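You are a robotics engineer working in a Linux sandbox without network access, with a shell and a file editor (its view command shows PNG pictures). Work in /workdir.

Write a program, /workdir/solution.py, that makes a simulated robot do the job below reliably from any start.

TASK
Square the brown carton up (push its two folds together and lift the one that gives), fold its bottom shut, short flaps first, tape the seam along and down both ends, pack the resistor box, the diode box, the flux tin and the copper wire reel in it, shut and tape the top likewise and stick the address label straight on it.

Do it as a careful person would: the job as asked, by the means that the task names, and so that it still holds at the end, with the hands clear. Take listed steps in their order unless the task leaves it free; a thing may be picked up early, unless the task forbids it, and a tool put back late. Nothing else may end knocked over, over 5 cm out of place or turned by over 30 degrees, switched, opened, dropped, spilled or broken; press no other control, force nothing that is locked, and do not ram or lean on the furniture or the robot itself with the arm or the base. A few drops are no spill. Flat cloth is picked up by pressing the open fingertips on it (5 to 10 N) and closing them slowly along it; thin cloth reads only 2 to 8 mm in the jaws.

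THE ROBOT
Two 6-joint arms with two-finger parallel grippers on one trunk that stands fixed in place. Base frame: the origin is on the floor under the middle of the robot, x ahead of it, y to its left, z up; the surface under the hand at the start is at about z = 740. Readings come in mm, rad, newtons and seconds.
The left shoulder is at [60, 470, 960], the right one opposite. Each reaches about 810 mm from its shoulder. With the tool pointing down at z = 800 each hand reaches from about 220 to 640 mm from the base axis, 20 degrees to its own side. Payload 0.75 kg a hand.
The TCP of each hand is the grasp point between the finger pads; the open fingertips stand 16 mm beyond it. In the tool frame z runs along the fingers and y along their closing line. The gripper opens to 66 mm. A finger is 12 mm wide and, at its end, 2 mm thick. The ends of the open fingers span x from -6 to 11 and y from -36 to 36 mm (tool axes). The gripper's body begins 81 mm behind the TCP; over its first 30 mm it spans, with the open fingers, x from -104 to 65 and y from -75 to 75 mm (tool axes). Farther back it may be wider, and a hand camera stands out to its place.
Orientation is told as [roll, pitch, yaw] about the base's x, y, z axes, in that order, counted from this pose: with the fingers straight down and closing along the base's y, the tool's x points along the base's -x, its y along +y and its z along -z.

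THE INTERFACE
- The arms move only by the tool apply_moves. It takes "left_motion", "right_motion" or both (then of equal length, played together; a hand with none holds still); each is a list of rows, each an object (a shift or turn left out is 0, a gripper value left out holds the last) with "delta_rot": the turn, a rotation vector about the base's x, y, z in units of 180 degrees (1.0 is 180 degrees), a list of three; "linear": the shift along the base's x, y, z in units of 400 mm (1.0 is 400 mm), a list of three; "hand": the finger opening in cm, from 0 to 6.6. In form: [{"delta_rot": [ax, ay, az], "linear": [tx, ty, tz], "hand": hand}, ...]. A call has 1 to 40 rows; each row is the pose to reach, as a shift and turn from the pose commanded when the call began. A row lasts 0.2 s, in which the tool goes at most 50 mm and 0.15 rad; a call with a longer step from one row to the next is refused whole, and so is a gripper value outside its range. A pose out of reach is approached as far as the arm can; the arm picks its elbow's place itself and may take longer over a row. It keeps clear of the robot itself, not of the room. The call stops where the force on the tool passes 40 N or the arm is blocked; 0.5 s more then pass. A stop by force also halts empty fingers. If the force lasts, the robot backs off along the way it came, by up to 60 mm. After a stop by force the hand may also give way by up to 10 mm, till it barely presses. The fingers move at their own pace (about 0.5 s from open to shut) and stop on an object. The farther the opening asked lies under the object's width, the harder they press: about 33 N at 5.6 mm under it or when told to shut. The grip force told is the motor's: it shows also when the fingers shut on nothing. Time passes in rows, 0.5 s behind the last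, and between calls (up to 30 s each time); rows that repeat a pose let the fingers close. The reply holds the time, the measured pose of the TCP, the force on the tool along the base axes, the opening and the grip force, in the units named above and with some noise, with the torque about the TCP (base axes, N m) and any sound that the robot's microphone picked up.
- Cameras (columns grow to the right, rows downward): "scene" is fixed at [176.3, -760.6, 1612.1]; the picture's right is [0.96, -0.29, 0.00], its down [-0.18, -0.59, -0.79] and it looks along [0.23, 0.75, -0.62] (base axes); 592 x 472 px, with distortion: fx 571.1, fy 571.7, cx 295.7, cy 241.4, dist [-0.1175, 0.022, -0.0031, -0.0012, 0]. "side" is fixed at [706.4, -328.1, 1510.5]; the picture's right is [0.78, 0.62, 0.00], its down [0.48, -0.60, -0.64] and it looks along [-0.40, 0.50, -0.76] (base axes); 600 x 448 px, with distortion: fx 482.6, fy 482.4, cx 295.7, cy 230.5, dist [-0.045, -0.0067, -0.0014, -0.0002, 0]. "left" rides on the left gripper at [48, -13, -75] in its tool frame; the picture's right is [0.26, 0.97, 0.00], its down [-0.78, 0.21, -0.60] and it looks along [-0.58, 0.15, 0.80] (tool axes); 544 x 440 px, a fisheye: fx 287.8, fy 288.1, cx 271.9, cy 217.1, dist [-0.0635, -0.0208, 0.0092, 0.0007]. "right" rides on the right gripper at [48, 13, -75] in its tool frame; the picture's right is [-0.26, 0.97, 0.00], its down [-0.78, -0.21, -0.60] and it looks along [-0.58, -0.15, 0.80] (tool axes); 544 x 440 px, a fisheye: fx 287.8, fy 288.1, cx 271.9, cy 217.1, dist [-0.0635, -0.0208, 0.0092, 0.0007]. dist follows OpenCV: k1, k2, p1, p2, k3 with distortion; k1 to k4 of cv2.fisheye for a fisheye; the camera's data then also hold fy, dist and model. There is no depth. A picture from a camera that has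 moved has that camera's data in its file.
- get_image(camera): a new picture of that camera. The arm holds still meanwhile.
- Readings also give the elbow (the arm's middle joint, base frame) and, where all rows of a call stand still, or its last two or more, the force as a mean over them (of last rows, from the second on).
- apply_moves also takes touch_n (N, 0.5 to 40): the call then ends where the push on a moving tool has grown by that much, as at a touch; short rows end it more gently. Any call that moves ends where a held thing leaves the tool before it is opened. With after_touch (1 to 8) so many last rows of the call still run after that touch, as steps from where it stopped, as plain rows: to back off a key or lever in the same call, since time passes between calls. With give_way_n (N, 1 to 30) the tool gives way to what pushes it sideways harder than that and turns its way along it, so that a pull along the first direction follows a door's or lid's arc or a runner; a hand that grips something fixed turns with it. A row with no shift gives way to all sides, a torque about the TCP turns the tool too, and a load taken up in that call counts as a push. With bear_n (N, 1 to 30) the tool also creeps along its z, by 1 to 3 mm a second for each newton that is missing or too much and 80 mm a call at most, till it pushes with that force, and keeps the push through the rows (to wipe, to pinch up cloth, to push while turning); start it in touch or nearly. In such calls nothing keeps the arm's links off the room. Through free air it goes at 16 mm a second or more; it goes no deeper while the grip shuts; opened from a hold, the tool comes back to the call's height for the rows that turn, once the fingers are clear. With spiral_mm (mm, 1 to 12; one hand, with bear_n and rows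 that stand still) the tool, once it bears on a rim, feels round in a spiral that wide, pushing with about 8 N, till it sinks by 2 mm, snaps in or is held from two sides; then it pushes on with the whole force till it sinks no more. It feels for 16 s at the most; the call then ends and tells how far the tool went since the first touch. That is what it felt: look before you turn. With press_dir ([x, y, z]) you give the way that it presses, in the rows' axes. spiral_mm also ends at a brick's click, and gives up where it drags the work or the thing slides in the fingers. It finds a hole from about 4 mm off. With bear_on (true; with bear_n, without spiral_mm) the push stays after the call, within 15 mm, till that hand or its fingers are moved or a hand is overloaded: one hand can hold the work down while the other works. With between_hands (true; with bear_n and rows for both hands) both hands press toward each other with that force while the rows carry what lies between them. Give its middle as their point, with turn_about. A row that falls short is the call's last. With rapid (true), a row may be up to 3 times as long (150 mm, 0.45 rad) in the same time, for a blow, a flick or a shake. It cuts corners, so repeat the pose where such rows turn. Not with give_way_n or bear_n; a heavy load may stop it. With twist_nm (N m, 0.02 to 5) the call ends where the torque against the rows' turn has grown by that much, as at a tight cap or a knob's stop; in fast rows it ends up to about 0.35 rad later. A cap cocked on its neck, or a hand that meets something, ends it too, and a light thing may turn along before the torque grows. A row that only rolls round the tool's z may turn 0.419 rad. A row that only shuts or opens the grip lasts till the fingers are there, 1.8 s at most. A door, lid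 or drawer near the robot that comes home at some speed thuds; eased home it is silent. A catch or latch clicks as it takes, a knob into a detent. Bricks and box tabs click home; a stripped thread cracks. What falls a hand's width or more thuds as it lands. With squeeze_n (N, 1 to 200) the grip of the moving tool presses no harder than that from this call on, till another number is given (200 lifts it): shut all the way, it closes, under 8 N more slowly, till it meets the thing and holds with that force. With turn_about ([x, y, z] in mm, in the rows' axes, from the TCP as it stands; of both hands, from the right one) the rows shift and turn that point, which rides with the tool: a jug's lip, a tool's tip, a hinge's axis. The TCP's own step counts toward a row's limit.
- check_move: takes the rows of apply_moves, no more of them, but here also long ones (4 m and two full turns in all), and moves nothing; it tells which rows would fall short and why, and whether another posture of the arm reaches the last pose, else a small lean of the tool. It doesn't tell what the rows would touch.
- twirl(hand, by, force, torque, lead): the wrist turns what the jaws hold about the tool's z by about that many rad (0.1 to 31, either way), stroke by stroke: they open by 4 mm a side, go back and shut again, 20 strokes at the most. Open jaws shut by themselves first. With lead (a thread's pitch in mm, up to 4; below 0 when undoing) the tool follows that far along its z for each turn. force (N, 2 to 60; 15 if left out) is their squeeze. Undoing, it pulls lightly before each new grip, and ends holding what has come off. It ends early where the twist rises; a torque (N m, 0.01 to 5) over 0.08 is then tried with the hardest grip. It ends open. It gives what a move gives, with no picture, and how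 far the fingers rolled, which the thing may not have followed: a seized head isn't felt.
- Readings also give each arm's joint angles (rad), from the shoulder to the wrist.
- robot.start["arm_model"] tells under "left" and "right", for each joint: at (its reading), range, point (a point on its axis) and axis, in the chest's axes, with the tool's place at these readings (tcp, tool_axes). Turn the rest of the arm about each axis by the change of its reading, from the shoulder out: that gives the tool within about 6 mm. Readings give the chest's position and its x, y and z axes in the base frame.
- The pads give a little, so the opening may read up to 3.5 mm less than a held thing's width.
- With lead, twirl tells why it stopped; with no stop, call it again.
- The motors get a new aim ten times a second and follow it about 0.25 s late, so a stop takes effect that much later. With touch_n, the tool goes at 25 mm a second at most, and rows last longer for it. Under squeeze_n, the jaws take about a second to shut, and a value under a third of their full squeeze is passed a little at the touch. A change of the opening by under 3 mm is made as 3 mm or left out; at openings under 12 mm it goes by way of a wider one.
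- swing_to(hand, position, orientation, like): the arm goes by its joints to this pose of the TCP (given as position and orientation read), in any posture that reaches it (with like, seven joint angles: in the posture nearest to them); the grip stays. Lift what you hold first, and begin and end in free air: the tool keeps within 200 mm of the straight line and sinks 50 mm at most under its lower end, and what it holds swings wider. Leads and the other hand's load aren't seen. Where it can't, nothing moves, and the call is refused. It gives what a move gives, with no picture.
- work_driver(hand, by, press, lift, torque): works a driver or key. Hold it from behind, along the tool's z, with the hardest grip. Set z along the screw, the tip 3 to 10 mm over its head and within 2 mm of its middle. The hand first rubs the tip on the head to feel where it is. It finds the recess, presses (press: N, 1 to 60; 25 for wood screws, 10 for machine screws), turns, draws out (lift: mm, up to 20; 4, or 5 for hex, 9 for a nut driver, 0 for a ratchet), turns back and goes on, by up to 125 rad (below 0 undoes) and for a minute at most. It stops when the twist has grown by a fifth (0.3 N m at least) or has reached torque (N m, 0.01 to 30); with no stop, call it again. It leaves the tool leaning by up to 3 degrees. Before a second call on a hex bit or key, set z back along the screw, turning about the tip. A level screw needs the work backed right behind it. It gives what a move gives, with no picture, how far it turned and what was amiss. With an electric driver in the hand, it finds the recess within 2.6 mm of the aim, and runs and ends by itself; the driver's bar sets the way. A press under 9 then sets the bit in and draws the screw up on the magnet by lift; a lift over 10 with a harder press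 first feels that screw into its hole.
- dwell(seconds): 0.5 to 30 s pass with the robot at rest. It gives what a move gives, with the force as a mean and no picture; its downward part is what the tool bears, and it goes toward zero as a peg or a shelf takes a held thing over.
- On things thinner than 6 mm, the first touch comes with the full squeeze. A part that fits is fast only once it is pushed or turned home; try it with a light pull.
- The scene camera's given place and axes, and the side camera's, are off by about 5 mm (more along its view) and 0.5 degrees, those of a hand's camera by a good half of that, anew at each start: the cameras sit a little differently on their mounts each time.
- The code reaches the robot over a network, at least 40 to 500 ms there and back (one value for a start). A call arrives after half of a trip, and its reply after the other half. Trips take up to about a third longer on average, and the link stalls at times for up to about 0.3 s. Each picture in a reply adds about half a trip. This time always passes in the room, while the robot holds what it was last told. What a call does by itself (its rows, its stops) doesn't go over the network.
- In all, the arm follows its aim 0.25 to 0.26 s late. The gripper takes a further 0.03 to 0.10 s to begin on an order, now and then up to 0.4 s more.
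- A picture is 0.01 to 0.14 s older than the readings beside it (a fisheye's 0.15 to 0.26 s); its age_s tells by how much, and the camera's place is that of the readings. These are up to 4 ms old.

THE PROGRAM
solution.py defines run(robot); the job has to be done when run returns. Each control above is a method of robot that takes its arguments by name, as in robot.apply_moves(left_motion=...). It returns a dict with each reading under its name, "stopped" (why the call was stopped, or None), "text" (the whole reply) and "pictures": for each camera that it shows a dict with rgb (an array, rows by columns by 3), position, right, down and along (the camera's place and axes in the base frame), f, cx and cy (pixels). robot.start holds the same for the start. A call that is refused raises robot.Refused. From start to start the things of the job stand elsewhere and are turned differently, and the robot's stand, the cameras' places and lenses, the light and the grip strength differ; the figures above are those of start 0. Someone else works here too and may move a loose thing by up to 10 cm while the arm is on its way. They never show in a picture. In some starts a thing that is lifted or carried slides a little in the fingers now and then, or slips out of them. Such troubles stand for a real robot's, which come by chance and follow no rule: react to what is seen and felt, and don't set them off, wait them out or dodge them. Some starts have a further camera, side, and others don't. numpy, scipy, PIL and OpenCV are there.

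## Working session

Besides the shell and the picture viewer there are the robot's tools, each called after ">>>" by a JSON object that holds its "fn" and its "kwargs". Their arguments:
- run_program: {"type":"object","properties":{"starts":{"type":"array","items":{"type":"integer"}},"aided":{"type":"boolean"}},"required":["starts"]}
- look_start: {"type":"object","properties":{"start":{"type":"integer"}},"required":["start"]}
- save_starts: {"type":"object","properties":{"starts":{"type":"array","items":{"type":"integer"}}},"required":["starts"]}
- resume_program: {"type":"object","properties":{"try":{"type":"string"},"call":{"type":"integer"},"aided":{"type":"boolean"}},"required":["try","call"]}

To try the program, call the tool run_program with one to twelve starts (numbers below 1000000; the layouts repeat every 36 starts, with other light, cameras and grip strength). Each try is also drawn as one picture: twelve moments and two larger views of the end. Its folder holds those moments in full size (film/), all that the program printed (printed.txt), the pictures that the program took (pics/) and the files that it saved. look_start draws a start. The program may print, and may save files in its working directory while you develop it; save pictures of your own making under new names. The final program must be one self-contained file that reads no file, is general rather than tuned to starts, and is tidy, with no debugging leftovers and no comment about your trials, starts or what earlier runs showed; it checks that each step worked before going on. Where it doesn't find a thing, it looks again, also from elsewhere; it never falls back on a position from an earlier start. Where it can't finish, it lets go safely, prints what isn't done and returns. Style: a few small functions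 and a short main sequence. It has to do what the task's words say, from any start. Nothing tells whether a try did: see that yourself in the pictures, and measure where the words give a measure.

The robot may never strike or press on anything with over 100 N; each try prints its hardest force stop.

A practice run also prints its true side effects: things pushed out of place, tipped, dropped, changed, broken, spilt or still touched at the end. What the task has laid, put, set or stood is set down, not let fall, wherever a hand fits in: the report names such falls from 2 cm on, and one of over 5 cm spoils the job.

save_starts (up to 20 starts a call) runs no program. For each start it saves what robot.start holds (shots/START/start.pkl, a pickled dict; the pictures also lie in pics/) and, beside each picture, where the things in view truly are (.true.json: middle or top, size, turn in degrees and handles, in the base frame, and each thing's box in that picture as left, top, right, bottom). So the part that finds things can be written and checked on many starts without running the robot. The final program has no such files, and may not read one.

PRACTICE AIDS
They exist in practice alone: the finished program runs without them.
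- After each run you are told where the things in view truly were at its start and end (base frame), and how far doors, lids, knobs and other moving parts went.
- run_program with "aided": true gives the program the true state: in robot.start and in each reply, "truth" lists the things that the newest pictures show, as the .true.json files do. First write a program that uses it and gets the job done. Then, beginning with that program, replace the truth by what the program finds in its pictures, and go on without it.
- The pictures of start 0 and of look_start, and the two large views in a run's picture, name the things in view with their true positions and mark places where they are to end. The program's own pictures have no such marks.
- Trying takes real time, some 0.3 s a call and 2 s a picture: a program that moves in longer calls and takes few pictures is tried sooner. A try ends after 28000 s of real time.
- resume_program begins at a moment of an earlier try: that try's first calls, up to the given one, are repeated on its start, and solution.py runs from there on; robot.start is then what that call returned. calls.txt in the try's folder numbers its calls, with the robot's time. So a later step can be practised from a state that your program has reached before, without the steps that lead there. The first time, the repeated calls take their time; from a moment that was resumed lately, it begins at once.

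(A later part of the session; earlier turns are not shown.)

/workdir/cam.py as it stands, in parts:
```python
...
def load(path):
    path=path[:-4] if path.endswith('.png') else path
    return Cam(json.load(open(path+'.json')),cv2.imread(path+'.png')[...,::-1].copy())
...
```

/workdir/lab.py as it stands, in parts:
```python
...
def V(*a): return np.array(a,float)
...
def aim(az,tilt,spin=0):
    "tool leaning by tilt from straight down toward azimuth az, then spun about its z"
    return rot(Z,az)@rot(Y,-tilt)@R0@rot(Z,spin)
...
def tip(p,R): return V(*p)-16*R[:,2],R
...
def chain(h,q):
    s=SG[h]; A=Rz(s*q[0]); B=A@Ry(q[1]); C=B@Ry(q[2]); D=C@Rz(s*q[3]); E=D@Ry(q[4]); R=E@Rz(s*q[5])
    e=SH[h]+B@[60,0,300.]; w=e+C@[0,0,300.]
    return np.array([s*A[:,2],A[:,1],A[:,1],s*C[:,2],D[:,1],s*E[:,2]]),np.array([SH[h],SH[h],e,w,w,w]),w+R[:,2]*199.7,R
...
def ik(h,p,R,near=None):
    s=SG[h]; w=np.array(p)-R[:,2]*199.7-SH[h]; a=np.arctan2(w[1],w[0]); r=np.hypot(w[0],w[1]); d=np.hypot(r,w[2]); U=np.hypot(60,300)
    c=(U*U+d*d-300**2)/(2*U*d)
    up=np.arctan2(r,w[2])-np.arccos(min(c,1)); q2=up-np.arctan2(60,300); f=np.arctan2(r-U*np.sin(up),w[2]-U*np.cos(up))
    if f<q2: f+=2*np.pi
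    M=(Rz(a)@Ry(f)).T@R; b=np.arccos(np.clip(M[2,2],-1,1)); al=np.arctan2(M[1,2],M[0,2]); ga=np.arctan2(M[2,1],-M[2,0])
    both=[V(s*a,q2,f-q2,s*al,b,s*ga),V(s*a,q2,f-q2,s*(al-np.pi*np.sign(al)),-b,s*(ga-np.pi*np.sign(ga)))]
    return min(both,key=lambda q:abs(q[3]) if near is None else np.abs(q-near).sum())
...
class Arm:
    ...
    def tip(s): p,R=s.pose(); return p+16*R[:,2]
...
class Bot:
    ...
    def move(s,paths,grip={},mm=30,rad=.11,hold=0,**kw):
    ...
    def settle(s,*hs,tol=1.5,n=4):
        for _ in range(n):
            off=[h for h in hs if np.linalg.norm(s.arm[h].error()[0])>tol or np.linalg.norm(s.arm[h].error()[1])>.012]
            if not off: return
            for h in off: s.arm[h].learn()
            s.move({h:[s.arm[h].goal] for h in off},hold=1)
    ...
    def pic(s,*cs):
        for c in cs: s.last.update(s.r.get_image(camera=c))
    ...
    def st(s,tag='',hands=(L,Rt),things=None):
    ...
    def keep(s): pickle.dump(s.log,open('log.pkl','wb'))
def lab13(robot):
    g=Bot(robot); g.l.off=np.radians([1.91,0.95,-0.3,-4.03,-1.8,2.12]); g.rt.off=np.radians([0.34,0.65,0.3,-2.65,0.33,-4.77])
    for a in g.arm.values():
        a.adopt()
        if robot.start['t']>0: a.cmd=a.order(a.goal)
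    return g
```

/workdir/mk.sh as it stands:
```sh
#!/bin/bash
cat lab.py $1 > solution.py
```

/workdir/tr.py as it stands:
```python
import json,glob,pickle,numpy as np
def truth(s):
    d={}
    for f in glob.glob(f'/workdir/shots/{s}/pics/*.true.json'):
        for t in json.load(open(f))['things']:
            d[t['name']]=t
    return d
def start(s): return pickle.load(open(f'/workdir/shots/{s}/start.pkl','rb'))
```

>>> {"fn": "run_program", "kwargs": {"starts": [13], "aided": true}}

```text
start 13: the program ran to its end; ended at 27 s after 25 calls; force stops 0; side effects: pc carton is still touched; pc carton back is still touched; pc carton left is still touched; picture: runs/010_start13/film.png
truly, at the start (base frame, mm): resistor box middle [296.0, 14.0, 755.0], turned 74.0 degrees; brown carton inside top [395.0, 345.0, 818.0], turned -90.0 degrees; diode box middle [450.0, 29.0, 754.0], turned 63.0 degrees; flux tin middle [406.0, -80.0, 753.0], turned -90.0 degrees; copper wire reel middle [320.0, -96.0, 756.0], turned -90.0 degrees; address label middle [545.0, -25.0, 815.0], turned -90.0 degrees; brown carton left bottom flap middle [355.0, 380.0, 748.0], turned to 0.0 degrees (shut 90.0, open 0.0); brown carton front bottom flap middle [351.0, 345.0, 742.0], turned to 0.0 degrees (shut 90.0, open 0.0); brown carton left wall middle [440.0, 380.0, 748.0], turned to 2.0 degrees (shut 90.0, open 0.0); brown carton back bottom flap middle [351.0, 195.0, 751.0], turned to 0.0 degrees (shut 90.0, open 0.0); brown carton right bottom flap middle [355.0, 160.0, 744.0], turned to -0.0 degrees (shut 90.0, open 0.0); red tape gun middle [443.0, 550.0, 769.0], turned 0.0 degrees; brown carton left top flap middle [525.0, 380.0, 748.0], turned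 to 0.0 degrees (shut 90.0, open 0.0); black banana plug middle [329.0, -191.0, 746.0], turned 90.0 degrees; brown carton front top flap middle [529.0, 345.0, 742.0], turned to 0.0 degrees (shut 90.0, open 0.0); brown carton back wall middle [440.0, 195.0, 751.0], turned to 178.0 degrees (shut 90.0, open 0.0)
truly, at the end (base frame, mm): resistor box middle [296.0, 14.0, 755.0], turned 74.0 degrees; brown carton inside top [392.0, 339.0, 819.0], turned -89.0 degrees; diode box middle [458.0, 26.0, 754.0], turned 63.0 degrees; flux tin middle [406.0, -80.0, 753.0], turned -90.0 degrees; copper wire reel middle [320.0, -96.0, 756.0], turned -90.0 degrees; address label middle [545.0, -25.0, 815.0], turned -90.0 degrees; brown carton left wall middle [436.0, 375.0, 748.0], turned to 2.0 degrees (shut 90.0, open 0.0); brown carton right wall middle [441.0, 155.0, 744.0], turned to 2.0 degrees (shut 90.0, open 0.0); red tape gun middle [443.0, 551.0, 769.0], turned 0.0 degrees; brown carton left bottom flap middle [351.0, 373.0, 749.0], turned to 0.0 degrees (shut 90.0, open 0.0); brown carton right bottom flap middle [356.0, 153.0, 744.0], turned to 0.0 degrees (shut 90.0, open 0.0); brown carton left top flap middle [521.0, 377.0, 749.0], turned to -0.2 degrees (shut 90.0, open 0.0); brown carton back wall middle [441.0, 190.0, 751.0], turned to 178.0 degrees (shut 90.0, open 0.0); brown carton right top flap middle [526.0, 157.0, 745.0], turned to 0.5 degrees (shut 90.0, open 0.0); brown carton front bottom flap middle [348.0, 338.0, 742.0], turned to 0.1 degrees (shut 90.0, open 0.0); brown carton back bottom flap middle [352.0, 188.0, 751.0], turned to 0.0 degrees (shut 90.0, open 0.0)
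truly, parts that move: brown carton left bottom flap turns from 90 (shut) to 0 (open) degrees: 0 at the start, 0 to 0 on the way, 0 at the end; brown carton front bottom flap turns from 90 (shut) to 0 (open) degrees: 0 at the start, 0 to 0.1 on the way, 0.1 at the end; brown carton left wall turns from 90 (shut) to 0 (open) degrees: 2 at the start, 2 to 2.5 on the way, 2 at the end; brown carton back bottom flap turns from 90 (shut) to 0 (open) degrees: 0 at the start, 0 to 0 on the way, 0 at the end; brown carton right bottom flap turns from 90 (shut) to 0 (open) degrees: -0 at the start, -0 to -0 on the way, 0 at the end; brown carton left top flap turns from 90 (shut) to 0 (open) degrees: 0 at the start, -0.2 to 0 on the way, -0.2 at the end; brown carton front top flap turns from 90 (shut) to 0 (open) degrees: 0 at the start, 0 to 0 on the way, 0 at the end; brown carton back wall turns from 90 (shut) to 0 (open) degrees: 178 at the start, 177.5 to 178 on the way, 178 at the end
fix t13 |l 441,468,755 e-1,0,0 F4,1,-3 w0 |r 431,71,756 e5,1,4 F2,1,2 w0 | lw2@440,380,748 rw2@440,160,744
down t14 |l 440,468,737 e0,0,1 F0,-2,6 w0 |r 432,74,744 e4,-2,-2 F-8,-10,10 w0 | lw2@440,380,748 rw2@440,160,744
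in t16 |l 441,457,736 e-1,-1,2 F3,3,0 w0 |r 435,83,743 e1,0,0 F-5,-8,4 w0 | lw2@440,383,748 rw2@440,163,744
2 8 t17 |l 440,458,736 e0,-2,2 F4,14,2 w0 |r 435,84,744 e1,-1,-1 F-5,-20,6 w0 | lw2@439,384,748 rw2@440,163,744
2 16 t18 |l 439,458,736 e1,-2,2 F3,25,1 w0 |r 435,84,744 e1,-1,-1 F-6,-32,6 w0 | lw2@439,384,748 rw2@441,164,744
2 22 t19 |l 439,458,736 e1,-2,2 F5,33,3 w0 |r 438,85,745 e-2,-2,-1 F-5,-35,7 w0 | lw2@439,384,748 rw2@442,164,744
2 26 t20 |l 436,457,736 e4,-1,2 F4,34,2 w0 |r 442,84,745 e-6,0,-2 F-4,-34,4 w0 | lw2@438,383,749 rw2@445,163,745
3 29 t21 |l 435,457,736 e4,-1,2 F2,35,0 w0 |r 445,83,747 e-8,0,-1 F4,-28,-2 w0 | lw2@438,383,749 rw2@447,163,746
5 29 t22 |l 435,456,736 e5,-1,2 F0,33,-1 w0 |r 445,83,747 e-9,1,5 F12,-20,-6 w0 | lw2@437,383,749 rw2@447,162,746
8 28 t23 |l 434,454,737 e5,0,1 F0,29,2 w0 |r 444,81,745 e-8,2,14 F15,-11,-8 w0 | lw2@437,381,749 rw2@446,161,744
12 26 t24 |l 434,451,737 e6,1,1 F1,28,1 w0 |r 443,78,745 e-7,5,25 F16,-10,-6 w0 | lw2@436,378,749 rw2@445,158,744
17 24 t26 |l 435,449,736 e5,0,2 F5,27,2 w0 |r 439,75,745 e-4,8,37 F17,-7,-8 w0 | lw2@436,376,748 rw2@442,156,744
STOP stopped in row 3 (right hand): the arm was blocked; the commanded pose is now the measured one
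24 22 t27 |l 435,448,736 e0,0,0 F-1,1,0 w0 |r 438,74,744 e0,0,0 F1,0,0 w0 | lw2@436,375,749 rw2@441,154,745
```

```bash
cd /workdir; cat > an7.py <<'E'
from lab import *
import sys
log=pickle.load(open(sys.argv[1],'rb'))
for cmd,r in log[int(sys.argv[2]):]:
    o=''
    for h in (L,Rt):
        q=np.delete(r[h+'_joint angles'],2); qc=ik(h,*cmd[h],q); a,oo,p,R=chain(h,q)
        tau=np.cross(a,p-oo)@r[h+'_ft_force']/1000+a@r[h+'_wrist_torque']
        o+=' | '+' '.join('%4d:%5.1f'%((qc-q)[j]*1000,-tau[j]) for j in range(5))
    print(o)
E
python3 an7.py runs/010_start13/log.pkl 10
cat > e3.py <<'E'
def run(robot):
    g=lab13(robot); g.pic('side')
    def LP(y,z,t): return tip(V(440,y,z),aim(-90,t,-90))
    RR=aim(58,42)
    g.move({L:[LP(470,800,19)],Rt:[tip([436,70,800],RR)]},{L:0,Rt:0}); g.settle(L,Rt)
    g.move({L:[LP(468,755,19)],Rt:[tip([436,72,760],RR)]}); g.settle(L,Rt); g.st('fix')
    g.l.push=V(0,0,-3)
    g.move({L:[LP(468,738,19)],Rt:[tip([436,72,741],RR)]},hold=1); g.st('down')
    g.move({L:[LP(456,738,19)],Rt:[tip([436,85,743],RR)]},mm=5,hold=1); g.st('in')
    def pose(h,th,P):
        t=np.radians(th); D=np.sqrt(220**2+150**2+2*220*150*np.cos(t)); d=V(0,-np.sqrt(D*D-h*h),h)/D
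        g.l.push=P*d*V(1,1,0)+V(0,0,-3); g.rt.push=-P*d*V(1,1,.5)
        return {L:[LP(86-D*d[1],738,min(48,19+max(0,th-10)*.5))],Rt:[tip([436,85,743+h],RR)]}
    for h,th,P in [(0,2,4),(30,2,4),(60,2,5),(90,2,6),(90,2,12),(90,2,16),(90,2,19),(90,2,22),(90,20,16),(90,37,12),(110,47,10),(130,60,10),(145,75,10),(147,90,10)]:
        why=g.move(pose(h,th,P),mm=8,hold=1); g.st('%d %d %d'%(h,th,P))
        if why: break
    g.pic('side','scene'); g.keep()
E
./mk.sh e3.py
```

```text
 |   -2: -0.7   17:  2.0   -4:  0.8   -9: -0.3   -2: -0.3 |    8: -0.8   33:  3.6  -45: -0.7 -154:  0.0   -1: -0.8
 |    3:  1.1   -6:  0.4    3:  1.2   -7:  0.2   -2:  0.7 |   16:  0.2   29:  0.9  -48: -1.4 -157:  0.1   11: -0.7
 |   26:  5.3   -2:  2.1    4:  3.1    9:  1.2   12:  2.1 |   37:  4.9   20: -0.2  -54: -4.2 -149:  0.4   -2: -1.6
 |   52:  9.7   -1:  1.9    6:  3.5   28:  2.6   22:  3.4 |   60:  8.6   13: -1.7  -59: -7.2 -159:  0.6  -17: -2.7
 |   69: 12.4    0:  3.5    5:  5.4   37:  3.0   32:  4.3 |   82: 10.6    4: -2.3  -60: -8.0 -196:  0.9  -24: -2.8
 |   83: 12.9    0:  2.9    4:  4.8   44:  3.3   27:  4.4 |  100: 11.3    1: -3.3  -61: -8.2 -182:  0.9  -25: -2.8
 |   92: 13.1    0:  1.8    4:  3.6   46:  3.7   30:  4.4 |  111: 12.8  -41: -5.5  -57: -7.6 -191:  0.9  -25: -2.1
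 |   94: 12.3    0:  1.2    4:  2.9   44:  3.6   28:  4.0 |  111: 14.1  -62: -6.3  -43: -5.7 -193:  0.8  -15: -0.9
 |   93: 10.8   -2:  2.2    3:  3.1   33:  3.0   20:  3.4 |  110: 12.3  -75: -5.6  -34: -3.3 -177:  0.7   -8:  0.0
 |   84: 10.5   -5:  1.7    3:  2.9   29:  2.9   15:  3.3 |  103: 12.6  -88: -4.0  -29: -2.0 -129:  0.8   -6:  0.4
 |   79: 10.1  -10:  2.3    0:  4.0   27:  2.6   19:  3.3 |   97: 12.0 -102: -4.3  -27: -1.6 -139:  0.8   -5:  0.6
 |   69:  0.4   23: -0.3   -2: -0.5   62:  0.1   31: -0.1 |   88:  0.4 -129: -0.3  -24: -0.2 -125:  0.0   18: -0.2
```

>>> {"fn": "run_program", "kwargs": {"starts": [13], "aided": true}}

```text
start 13: the program ran to its end; ended at 31 s after 26 calls; force stops 1, the hardest at 40 N; side effects: pc carton right is still touched; pc carton back is still touched; pc carton left is still touched; pc gun is still touched; picture: runs/011_start13/film.png
truly, at the start (base frame, mm): resistor box middle [296.0, 14.0, 755.0], turned 74.0 degrees; brown carton inside top [395.0, 345.0, 818.0], turned -90.0 degrees; diode box middle [450.0, 29.0, 754.0], turned 63.0 degrees; flux tin middle [406.0, -80.0, 753.0], turned -90.0 degrees; copper wire reel middle [320.0, -96.0, 756.0], turned -90.0 degrees; address label middle [545.0, -25.0, 815.0], turned -90.0 degrees; brown carton left bottom flap middle [355.0, 380.0, 748.0], turned to 0.0 degrees (shut 90.0, open 0.0); brown carton front bottom flap middle [351.0, 345.0, 742.0], turned to 0.0 degrees (shut 90.0, open 0.0); brown carton left wall middle [440.0, 380.0, 748.0], turned to 2.0 degrees (shut 90.0, open 0.0); brown carton back bottom flap middle [351.0, 195.0, 751.0], turned to 0.0 degrees (shut 90.0, open 0.0); brown carton right bottom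 flap middle [355.0, 160.0, 744.0], turned to -0.0 degrees (shut 90.0, open 0.0); red tape gun middle [443.0, 550.0, 769.0], turned 0.0 degrees; brown carton left top flap middle [525.0, 380.0, 748.0], turned to 0.0 degrees (shut 90.0, open 0.0); black banana plug middle [329.0, -191.0, 746.0], turned 90.0 degrees; brown carton front top flap middle [529.0, 345.0, 742.0], turned to 0.0 degrees (shut 90.0, open 0.0); brown carton back wall middle [440.0, 195.0, 751.0], turned to 178.0 degrees (shut 90.0, open 0.0)
truly, at the end (base frame, mm): brown carton middle [448.0, 303.0, 753.0], turned -92.0 degrees; resistor box middle [296.0, 14.0, 755.0], turned 74.0 degrees; diode box middle [453.0, 28.0, 754.0], turned 64.0 degrees; flux tin middle [406.0, -80.0, 753.0], turned -90.0 degrees; copper wire reel middle [320.0, -96.0, 756.0], turned -90.0 degrees; address label middle [545.0, -25.0, 815.0], turned -90.0 degrees; brown carton left wall middle [451.0, 370.0, 829.0], turned to 60.7 degrees (shut 90.0, open 0.0); brown carton right wall middle [442.0, 149.0, 804.0], turned to 60.7 degrees (shut 90.0, open 0.0); brown carton left bottom flap middle [366.0, 374.0, 830.0], turned to 0.0 degrees (shut 90.0, open 0.0); brown carton right bottom flap middle [358.0, 152.0, 805.0], turned to -0.0 degrees (shut 90.0, open 0.0); brown carton left top flap middle [536.0, 367.0, 829.0], turned to 0.0 degrees (shut 90.0, open 0.0); brown carton back wall middle [446.0, 216.0, 880.0], turned to 119.3 degrees (shut 90.0, open 0.0); red tape gun middle [458.0, 550.0, 769.0], turned 0.0 degrees; brown carton back bottom flap middle [357.0, 220.0, 880.0], turned to 0.0 degrees (shut 90.0, open 0.0); brown carton right top flap middle [527.0, 145.0, 804.0], turned to -0.0 degrees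 (shut 90.0, open 0.0); brown carton front bottom flap middle [359.0, 306.0, 754.0], turned to 0.0 degrees (shut 90.0, open 0.0)
truly, parts that move: brown carton left bottom flap turns from 90 (shut) to 0 (open) degrees: 0 at the start, 0 to 0 on the way, 0 at the end; brown carton front bottom flap turns from 90 (shut) to 0 (open) degrees: 0 at the start, 0 to 0 on the way, 0 at the end; brown carton left wall turns from 90 (shut) to 0 (open) degrees: 2 at the start, 2 to 61.4 on the way, 60.7 at the end; brown carton back bottom flap turns from 90 (shut) to 0 (open) degrees: 0 at the start, 0 to 0 on the way, 0 at the end; brown carton right bottom flap turns from 90 (shut) to 0 (open) degrees: -0 at the start, -0 to -0 on the way, -0 at the end; brown carton left top flap turns from 90 (shut) to 0 (open) degrees: 0 at the start, 0 to 0 on the way, 0 at the end; brown carton front top flap turns from 90 (shut) to 0 (open) degrees: 0 at the start, 0 to 0 on the way, 0 at the end; brown carton back wall turns from 90 (shut) to 0 (open) degrees: 178 at the start, 118.6 to 178 on the way, 119.3 at the end
fix t14 |l 439,467,754 e1,1,1 F2,0,2 w0 |r 433,73,758 e3,0,2 F2,2,2 w0 | lw2@440,380,748 rw2@440,160,744
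down t15 |l 438,466,735 e2,2,3 F1,-2,5 w0 |r 433,74,744 e3,-1,-3 F-6,-6,5 w0 | lw2@440,380,748 rw2@440,160,744
in t16 |l 438,459,735 e2,-3,3 F4,4,2 w0 |r 436,84,744 e0,1,-1 F-5,-9,5 w0 | lw2@440,384,748 rw2@440,164,744
0 2 4 t17 |l 437,459,735 e2,-3,3 F3,9,3 w0 |r 436,85,744 e0,0,-1 F-5,-13,4 w0 | lw2@440,385,748 rw2@440,165,744
30 2 4 t19 |l 437,459,735 e3,-4,3 F4,10,2 w0 |r 436,86,774 e0,0,-1 F6,1,-4 w0 | lw2@440,385,754 rw2@439,165,768
60 2 5 t21 |l 437,456,735 e3,-5,3 F3,11,0 w0 |r 434,86,804 e2,-1,-1 F3,-2,-3 w0 | lw2@439,383,760 rw2@438,165,792
90 2 6 t22 |l 436,449,735 e3,-4,3 F3,12,-5 w0 |r 437,88,841 e-1,-2,-7 F-1,-12,-1 w0 | lw2@439,378,768 rw2@439,165,821
90 2 12 t24 |l 436,449,735 e3,-4,3 F4,17,-2 w0 |r 438,90,846 e-2,-4,-13 F1,-11,1 w0 | lw7@439,380,773 rw7@440,165,821
90 2 16 t25 |l 433,430,735 e6,14,3 F4,7,-4 w0 |r 422,105,854 e13,-19,-20 F0,-6,1 w0 | lw49@436,382,803 rw49@437,159,799
90 2 19 t26 |l 433,428,736 e7,17,2 F4,10,-3 w0 |r 420,110,859 e16,-24,-26 F0,-7,2 w0 | lw53@435,383,806 rw53@436,160,802
90 2 22 t27 |l 431,424,736 e8,20,2 F3,9,-3 w0 |r 417,115,867 e18,-28,-33 F-1,-6,5 w0 | lw57@434,383,810 rw57@433,160,806
90 20 16 t28 |l 435,421,739 e5,18,-1 F-9,2,16 w0 |r 419,114,867 e17,-28,-33 F1,-1,2 w0 | lw59@437,381,813 rw59@434,158,806
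90 37 12 t29 |l 444,416,753 e-4,10,-15 F-15,4,32 w0 |r 424,108,865 e12,-22,-31 F-1,-3,2 w0 | lw61@445,375,826 rw61@440,153,805
STOP stopped in row 4 (left hand): the force on the tool passed its limit at 40 N (the readings are from after the stop); the commanded pose is now the measured one
110 47 10 t31 |l 451,412,757 e0,0,0 F1,-2,6 w0 |r 427,101,863 e0,0,0 F2,0,1 w0 | lw60@451,370,829 rw60@443,148,804
```

```bash
cd /workdir; ls; cat lab.py
```

```text
an1.py
an2.py
an3.py
an4.py
an5.py
an6.py
an7.py
ba1.pkl
ba13.pkl
ba6.pkl
bb1.pkl
bb13.pkl
bb6.pkl
calib.py
cam.py
e1.py
e2.py
e3.py
lab.py
mk.sh
mont.py
pics
runs
shots
solution.py
start0
tr.py
up.py
v
import numpy as np, json, pickle
from scipy.spatial.transform import Rotation as Ro
np.set_printoptions(precision=2,suppress=True,linewidth=170)
R0=np.diag([-1.,1,-1])
L,Rt='left','right'
X,Y,Z=np.eye(3)
def V(*a): return np.array(a,float)
def rot(axis,deg): return Ro.from_rotvec(np.array(axis,float)/np.linalg.norm(axis)*np.radians(deg)).as_matrix()
def aim(az,tilt,spin=0):
    "tool leaning by tilt from straight down toward azimuth az, then spun about its z"
    return rot(Z,az)@rot(Y,-tilt)@R0@rot(Z,spin)
def Rz(a): c,s=np.cos(a),np.sin(a); return np.array([[c,-s,0],[s,c,0],[0,0,1.]])
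def Ry(a): c,s=np.cos(a),np.sin(a); return np.array([[c,0,s],[0,1.,0],[-s,0,c]])
def rv(R): return Ro.from_matrix(R).as_rotvec()
def mix(a,b,t): return a[0]+(b[0]-a[0])*t,Ro.from_rotvec(rv(b[1]@a[1].T)*t).as_matrix()@a[1]
def tip(p,R): return V(*p)-16*R[:,2],R
SG={L:-1,Rt:1}; SH={L:V(60,470,960),Rt:V(60,-470,960)}
LO=V(-3.054,-1.815,0.035,-3.054,-1.8326,-3.054); HI=V(3.054,1.2217,3.1067,3.054,2.199,3.054)
def chain(h,q):
    s=SG[h]; A=Rz(s*q[0]); B=A@Ry(q[1]); C=B@Ry(q[2]); D=C@Rz(s*q[3]); E=D@Ry(q[4]); R=E@Rz(s*q[5])
    e=SH[h]+B@[60,0,300.]; w=e+C@[0,0,300.]
    return np.array([s*A[:,2],A[:,1],A[:,1],s*C[:,2],D[:,1],s*E[:,2]]),np.array([SH[h],SH[h],e,w,w,w]),w+R[:,2]*199.7,R
def fk(h,q): return chain(h,q)[2:]
def ik(h,p,R,near=None):
    s=SG[h]; w=np.array(p)-R[:,2]*199.7-SH[h]; a=np.arctan2(w[1],w[0]); r=np.hypot(w[0],w[1]); d=np.hypot(r,w[2]); U=np.hypot(60,300)
    c=(U*U+d*d-300**2)/(2*U*d)
    up=np.arctan2(r,w[2])-np.arccos(min(c,1)); q2=up-np.arctan2(60,300); f=np.arctan2(r-U*np.sin(up),w[2]-U*np.cos(up))
    if f<q2: f+=2*np.pi
    M=(Rz(a)@Ry(f)).T@R; b=np.arccos(np.clip(M[2,2],-1,1)); al=np.arctan2(M[1,2],M[0,2]); ga=np.arctan2(M[2,1],-M[2,0])
    both=[V(s*a,q2,f-q2,s*al,b,s*ga),V(s*a,q2,f-q2,s*(al-np.pi*np.sign(al)),-b,s*(ga-np.pi*np.sign(ga)))]
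    return min(both,key=lambda q:abs(q[3]) if near is None else np.abs(q-near).sum())
def margin(h,p,R,near=None):
    q=ik(h,p,R,near); return min((q-LO).min(),(HI-q).min(),q[2]-.3)
def gravity(h,q):
    a,o,p,R=chain(h,q); e,w=o[2],o[3]
    ms=[(0.8,.3*SH[h]+.7*e,1),(0.7,(e+w)/2,2),(0.8,w+R[:,2]*91-R[:,0]*8,4)]
    return V(*[sum(m*np.cross(x-o[j],-9.81e-3*Z)@a[j] for m,x,k in ms if k>=j) for j in range(6)])
SAG=V(0,.0038,.0012,.014,.009,0); FR0=V(.002,.003,.002,.002,.002,.002); FRG=V(0,.0021,.0014,0,.001,0)
KP=V(130,260,260,60,60,30)
class Arm:
    def __init__(s,bot,h):
        s.bot,s.h=bot,h; s.off=np.zeros(6); s.edge=np.zeros((2,6)); s.dir=np.zeros(6); s.push=np.zeros(3); s.cmd=s.reading(); s.adopt()
    def reading(s): r=s.bot.last; return V(*r[s.h+'_position']),Ro.from_euler('xyz',r[s.h+'_orientation']).as_matrix()@R0
    def joints(s): return np.delete(s.bot.last[s.h+'_joint angles'],2)
    def pose(s):
        q=s.joints(); (p,R),(p0,Ra),(p1,Rb)=s.reading(),fk(s.h,q),fk(s.h,q+s.off)
        return p+p1-p0,Rb@Ra.T@R
    def tip(s): p,R=s.pose(); return p+16*R[:,2]
    def force(s): return V(*s.bot.last[s.h+'_ft_force'])
    def width(s): return s.bot.last[s.h+'_gripper_width']
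    def adopt(s): s.goal=s.pose(); s.q=s.joints()+s.off
    def order(s,pose):
        q=ik(s.h,*pose,s.q); s.dir=np.clip(s.dir+(q-s.q)/.004,-1,1); s.q,s.goal=q,pose; g=gravity(s.h,q)
        if margin(s.h,*pose,q)<0 and s.bot.warn: print('UNREACH',s.h,pose[0],q); s.bot.warn-=1
        lead=-SAG*g+s.dir*(FR0+FRG*abs(g))+(s.edge[0]*(1-s.dir)+s.edge[1]*(1+s.dir))/2
        a,o,p0,Ra=chain(s.h,q); lead+=np.cross(a,p0+16*Ra[:,2]-o)@s.push/1000/KP; p1,Rb=fk(s.h,q-s.off+lead)
        return pose[0]+p1-p0,Rb@Ra.T@pose[1]
    def error(s): p,R=s.pose(); return s.goal[0]-p,rv(s.goal[1]@R.T)
    def learn(s):
        a,o,p,_=chain(s.h,s.q); J=np.vstack([np.cross(a,p-o).T,200*a.T]); d,w=s.error()
        e=J.T@np.linalg.solve(J@J.T+400*np.eye(6),np.r_[d,200*w])
        for j in np.flatnonzero(abs(e)>.0015):
            k=int(e[j]>0); was=s.dir[j]; s.dir[j]=np.sign(e[j])
            if was*s.dir[j]>.5: s.edge[k,j]+=e[j]
            else: s.edge[1-k,j]+=e[j]*abs(was); s.edge[k,j]+=.5*e[j]
        s.edge=np.clip(s.edge,-.04,.04)
def steps(a,b,mm,rad): return int(max(1,np.ceil(np.linalg.norm(b[0]-a[0])/mm),np.ceil(np.linalg.norm(rv(b[1]@a[1].T))/rad)))
class Bot:
    def __init__(s,robot):
        s.r=robot; s.last=dict(robot.start); s.warn=10; s.log=[]; s.arm={h:Arm(s,h) for h in (L,Rt)}; s.l,s.rt=s.arm[L],s.arm[Rt]
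    def move(s,paths,grip={},mm=30,rad=.11,hold=0,**kw):
        rows={h:[s.arm[h].cmd] for h in paths}
        for way in zip(*paths.values()):
            a={h:s.arm[h].goal for h in paths}; b=dict(zip(paths,way)); n=max(steps(a[h],b[h],mm,rad) for h in paths)
            for i in range(1,n+1):
                c={h:s.arm[h].order(mix(a[h],b[h],i/n)) for h in paths}; m=max(steps(rows[h][-1],c[h],48,.145) for h in paths)
                for h in paths: last=rows[h][-1]; rows[h]+=[mix(last,c[h],k/m) for k in range(1,m+1)]
        for h in paths: rows[h]=rows[h][1:]+rows[h][-1:]*hold
        for i in range(0,len(rows[h]),40):
            args={}; was={h:s.arm[h].cmd for h in paths}
            for h in paths:
                p0,Ra=was[h]; part=rows[h][i:i+40]; s.arm[h].cmd=part[-1]
                args[h+'_motion']=[dict(linear=list((p-p0)/400),delta_rot=list(rv(R@Ra.T)/np.pi),**({'hand':grip[h]/10} if h in grip else {})) for p,R in part]
            s.last.update(s.r.apply_moves(**args,**kw)); why=s.last['stopped'] or s.last['text'].split('chest axes')[1].partition('\n')[2].strip()
            s.log.append(({h:a.cmd for h,a in s.arm.items()},{k:v for k,v in s.last.items() if k not in('pictures','text','truth')}))
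            if why:
                print('STOP',why)
                for h in paths:
                    a=s.arm[h]; a.cmd=a.reading(); a.adopt(); a.push=np.zeros(3)
                return why
    def settle(s,*hs,tol=1.5,n=4):
        for _ in range(n):
            off=[h for h in hs if np.linalg.norm(s.arm[h].error()[0])>tol or np.linalg.norm(s.arm[h].error()[1])>.012]
            if not off: return
            for h in off: s.arm[h].learn()
            s.move({h:[s.arm[h].goal] for h in off},hold=1)
    def go(s,h,*way,w=None,fix=False,**kw):
        why=s.move({h:list(way)},{} if w is None else {h:w},**kw)
        if fix and not why: s.settle(h)
        return why
    def by(s,h,d,**kw): p,R=s.arm[h].goal; return s.go(h,(p+V(*d),R),**kw)
    def grip(s,h,w,**kw): s.go(h,s.arm[h].goal,w=w,hold=2,**kw)
    def pic(s,*cs):
        for c in cs: s.last.update(s.r.get_image(camera=c))
    def dwell(s,t): s.last.update(s.r.dwell(seconds=t))
    def st(s,tag='',hands=(L,Rt),things=None):
        o=f"{tag} t{s.last['t']:.0f}"; I=lambda v:','.join('%d'%round(x) for x in v)
        for h in hands: a=s.arm[h]; o+=f" |{h[0]} {I(a.tip())} e{I(a.error()[0])} F{I(a.force())} w{a.width():.0f}"
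        o+=' |'
        for t in sorted(s.last.get('truth',[]),key=lambda t:t['name']):
            n=t['name']
            if 'flap' in n and abs(t['now'])>=1: o+=' '+''.join(w[0] for w in n.split()[2:4])+'%d'%t['now']
            elif 'left wall' in n or 'right wall' in n: o+=' %sw%d@'%(n[13],t['now'])+I(t['centre'])
            elif n=='brown carton' or things and things in n: o+=f" [{n[-6:]} {I(t.get('centre',t.get('top')))} y{t.get('yaw')} t{t.get('tilt')}]"
        print(o)
    def truth(s,name): return next((t for t in s.last['truth'] if t['name'].endswith(name)),None)
    def keep(s): pickle.dump(s.log,open('log.pkl','wb'))
def lab13(robot):
    g=Bot(robot); g.l.off=np.radians([1.91,0.95,-0.3,-4.03,-1.8,2.12]); g.rt.off=np.radians([0.34,0.65,0.3,-2.65,0.33,-4.77])
    for a in g.arm.values():
        a.adopt()
        if robot.start['t']>0: a.cmd=a.order(a.goal)
    return g
```

```bash
cd /workdir; cat e3.py; ls runs; cat mk.sh; cat cam.py
```

```text
def run(robot):
    g=lab13(robot); g.pic('side')
    def LP(y,z,t): return tip(V(440,y,z),aim(-90,t,-90))
    RR=aim(58,42)
    g.move({L:[LP(470,800,19)],Rt:[tip([436,70,800],RR)]},{L:0,Rt:0}); g.settle(L,Rt)
    g.move({L:[LP(468,755,19)],Rt:[tip([436,72,760],RR)]}); g.settle(L,Rt); g.st('fix')
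    g.l.push=V(0,0,-3)
    g.move({L:[LP(468,738,19)],Rt:[tip([436,72,741],RR)]},hold=1); g.st('down')
    g.move({L:[LP(456,738,19)],Rt:[tip([436,85,743],RR)]},mm=5,hold=1); g.st('in')
    def pose(h,th,P):
        t=np.radians(th); D=np.sqrt(220**2+150**2+2*220*150*np.cos(t)); d=V(0,-np.sqrt(D*D-h*h),h)/D
        g.l.push=P*d*V(1,1,0)+V(0,0,-3); g.rt.push=-P*d*V(1,1,.5)
        return {L:[LP(86-D*d[1],738,min(48,19+max(0,th-10)*.5))],Rt:[tip([436,85,743+h],RR)]}
    for h,th,P in [(0,2,4),(30,2,4),(60,2,5),(90,2,6),(90,2,12),(90,2,16),(90,2,19),(90,2,22),(90,20,16),(90,37,12),(110,47,10),(130,60,10),(145,75,10),(147,90,10)]:
        why=g.move(pose(h,th,P),mm=8,hold=1); g.st('%d %d %d'%(h,th,P))
        if why: break
    g.pic('side','scene'); g.keep()
003_start13
004_start13
005_start13
006_start1
006_start13
006_start6
007_start13
008_start13
009_start13
010_start13
011_start13
#!/bin/bash
cat lab.py $1 > solution.py
import json,cv2,numpy as np
class Cam:
    def __init__(s,d,rgb=None):
        s.p=np.array(d['position'],float); R=np.array([d['right'],d['down'],d['along']],float).T
        u,_,v=np.linalg.svd(R); s.R=u@v
        s.fx,s.fy,s.cx,s.cy=d['f'],d.get('fy',d['f']),d['cx'],d['cy']; s.k=np.array(d.get('dist',[0]*5),float); s.fish=d.get('model')=='fisheye'
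        s.rgb=d.get('rgb') if rgb is None else rgb
    def proj(s,P):
        q=(np.asarray(P,float)-s.p)@s.R
        if s.fish:
            r=np.hypot(q[...,0],q[...,1])+1e-9; t=np.arctan2(r,q[...,2]); t2=t*t; k=s.k
            d=t*(1+t2*(k[0]+t2*(k[1]+t2*(k[2]+t2*k[3]))))/r
            x,y=q[...,0]*d,q[...,1]*d
        else:
            a,b=q[...,0]/q[...,2],q[...,1]/q[...,2]; r2=a*a+b*b; k=s.k
            d=1+r2*(k[0]+r2*(k[1]+r2*k[4])); x=a*d+2*k[2]*a*b+k[3]*(r2+2*a*a); y=b*d+k[2]*(r2+2*b*b)+2*k[3]*a*b
        return np.stack([x*s.fx+s.cx,y*s.fy+s.cy],-1)
    def ray(s,uv):
        uv=np.asarray(uv,float); x=(uv[...,0]-s.cx)/s.fx; y=(uv[...,1]-s.cy)/s.fy; k=s.k
        if s.fish:
            rd=np.hypot(x,y)+1e-9; t=rd.copy()
            for _ in range(12):
                t2=t*t; t=rd/(1+t2*(k[0]+t2*(k[1]+t2*(k[2]+t2*k[3]))))
            d=np.stack([x/rd*np.sin(t),y/rd*np.sin(t),np.cos(t)],-1)
        else:
            a,b=x.copy(),y.copy()
            for _ in range(12):
                r2=a*a+b*b; d=1+r2*(k[0]+r2*(k[1]+r2*k[4]))
                a,b=(x-2*k[2]*a*b-k[3]*(r2+2*a*a))/d,(y-k[2]*(r2+2*b*b)-2*k[3]*a*b)/d
            d=np.stack([a,b,np.ones_like(a)],-1); d/=np.linalg.norm(d,axis=-1,keepdims=True)
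        return d@s.R.T
    def onz(s,uv,z):
        d=s.ray(uv); return s.p+d*((z-s.p[2])/d[...,2])[...,None]
    def ortho(s,x0,x1,y0,y1,z,res=1.):
        X,Y=np.meshgrid(np.arange(x1,x0,-res),np.arange(y1,y0,-res),indexing='ij')
        uv=s.proj(np.stack([X,Y,np.full_like(X,z)],-1)).astype(np.float32)
        return cv2.remap(s.rgb,uv[...,0],uv[...,1],cv2.INTER_CUBIC)
def load(path):
    path=path[:-4] if path.endswith('.png') else path
    return Cam(json.load(open(path+'.json')),cv2.imread(path+'.png')[...,::-1].copy())
def grid(im,x0,x1,y0,y1,res,step=50):
    im=im.copy()
    for x in range(int(np.ceil(x0/step))*step,int(x1),step):
        r=int((x1-x)/res); im[r,::4]=(0,255,255); cv2.putText(im,str(x),(0,r),0,.4,(0,255,255))
    for y in range(int(np.ceil(y0/step))*step,int(y1),step):
        c=int((y1-y)/res); im[::4,c]=(0,255,255); cv2.putText(im,str(y),(c,10),0,.4,(0,255,255))
    return im
def save(f,im): cv2.imwrite(f,np.ascontiguousarray(im[...,::-1]))
```

View /workdir/start0/pics/000_side.png

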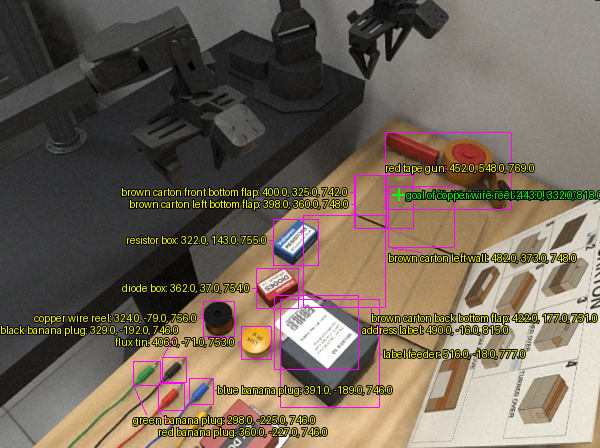

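```bash
cd /workdir; ls runs/011_start13 runs/011_start13/film runs/011_start13/pics; cat runs/011_start13/printed.txt; python3 -c "
from tr import *
import json
for t in truth(13): print(json.dumps(t)[:420])
"
```

```text
runs/011_start13:
calls.txt
film
film.png
log.pkl
pics
printed.txt
solution.py

runs/011_start13/film:
00_0s.png
01_6s.png
02_6s.png
03_11s.png
04_16s.png
05_16s.png
06_22s.png
07_22s.png
08_28s.png
09_31s.png
10_31s.png
11_31s.png

runs/011_start13/pics:
000_left.json
000_left.png
000_right.json
000_right.png
000_scene.json
000_scene.png
000_side.json
000_side.png
001_side.json
001_side.png
030_side.json
030_side.png
031_scene.json
031_scene.png
fix t14 |l 439,467,754 e1,1,1 F2,0,2 w0 |r 433,73,758 e3,0,2 F2,2,2 w0 | lw2@440,380,748 rw2@440,160,744
down t15 |l 438,466,735 e2,2,3 F1,-2,5 w0 |r 433,74,744 e3,-1,-3 F-6,-6,5 w0 | lw2@440,380,748 rw2@440,160,744
in t16 |l 438,459,735 e2,-3,3 F4,4,2 w0 |r 436,84,744 e0,1,-1 F-5,-9,5 w0 | lw2@440,384,748 rw2@440,164,744
0 2 4 t17 |l 437,459,735 e2,-3,3 F3,9,3 w0 |r 436,85,744 e0,0,-1 F-5,-13,4 w0 | lw2@440,385,748 rw2@440,165,744
30 2 4 t19 |l 437,459,735 e3,-4,3 F4,10,2 w0 |r 436,86,774 e0,0,-1 F6,1,-4 w0 | lw2@440,385,754 rw2@439,165,768
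60 2 5 t21 |l 437,456,735 e3,-5,3 F3,11,0 w0 |r 434,86,804 e2,-1,-1 F3,-2,-3 w0 | lw2@439,383,760 rw2@438,165,792
90 2 6 t22 |l 436,449,735 e3,-4,3 F3,12,-5 w0 |r 437,88,841 e-1,-2,-7 F-1,-12,-1 w0 | lw2@439,378,768 rw2@439,165,821
90 2 12 t24 |l 436,449,735 e3,-4,3 F4,17,-2 w0 |r 438,90,846 e-2,-4,-13 F1,-11,1 w0 | lw7@439,380,773 rw7@440,165,821
90 2 16 t25 |l 433,430,735 e6,14,3 F4,7,-4 w0 |r 422,105,854 e13,-19,-20 F0,-6,1 w0 | lw49@436,382,803 rw49@437,159,799
90 2 19 t26 |l 433,428,736 e7,17,2 F4,10,-3 w0 |r 420,110,859 e16,-24,-26 F0,-7,2 w0 | lw53@435,383,806 rw53@436,160,802
90 2 22 t27 |l 431,424,736 e8,20,2 F3,9,-3 w0 |r 417,115,867 e18,-28,-33 F-1,-6,5 w0 | lw57@434,383,810 rw57@433,160,806
90 20 16 t28 |l 435,421,739 e5,18,-1 F-9,2,16 w0 |r 419,114,867 e17,-28,-33 F1,-1,2 w0 | lw59@437,381,813 rw59@434,158,806
90 37 12 t29 |l 444,416,753 e-4,10,-15 F-15,4,32 w0 |r 424,108,865 e12,-22,-31 F-1,-3,2 w0 | lw61@445,375,826 rw61@440,153,805
STOP stopped in row 4 (left hand): the force on the tool passed its limit at 40 N (the readings are from after the stop); the commanded pose is now the measured one
110 47 10 t31 |l 451,412,757 e0,0,0 F1,-2,6 w0 |r 427,101,863 e0,0,0 F2,0,1 w0 | lw60@451,370,829 rw60@443,148,804
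"resistor box"
"brown carton inside"
"diode box"
"flux tin"
"copper wire reel"
"address label"
"brown carton left bottom flap"
"brown carton front bottom flap"
"brown carton left wall"
"brown carton back bottom flap"
"brown carton right bottom flap"
"red tape gun"
"brown carton left top flap"
"black banana plug"
"brown carton front top flap"
"brown carton back wall"
```

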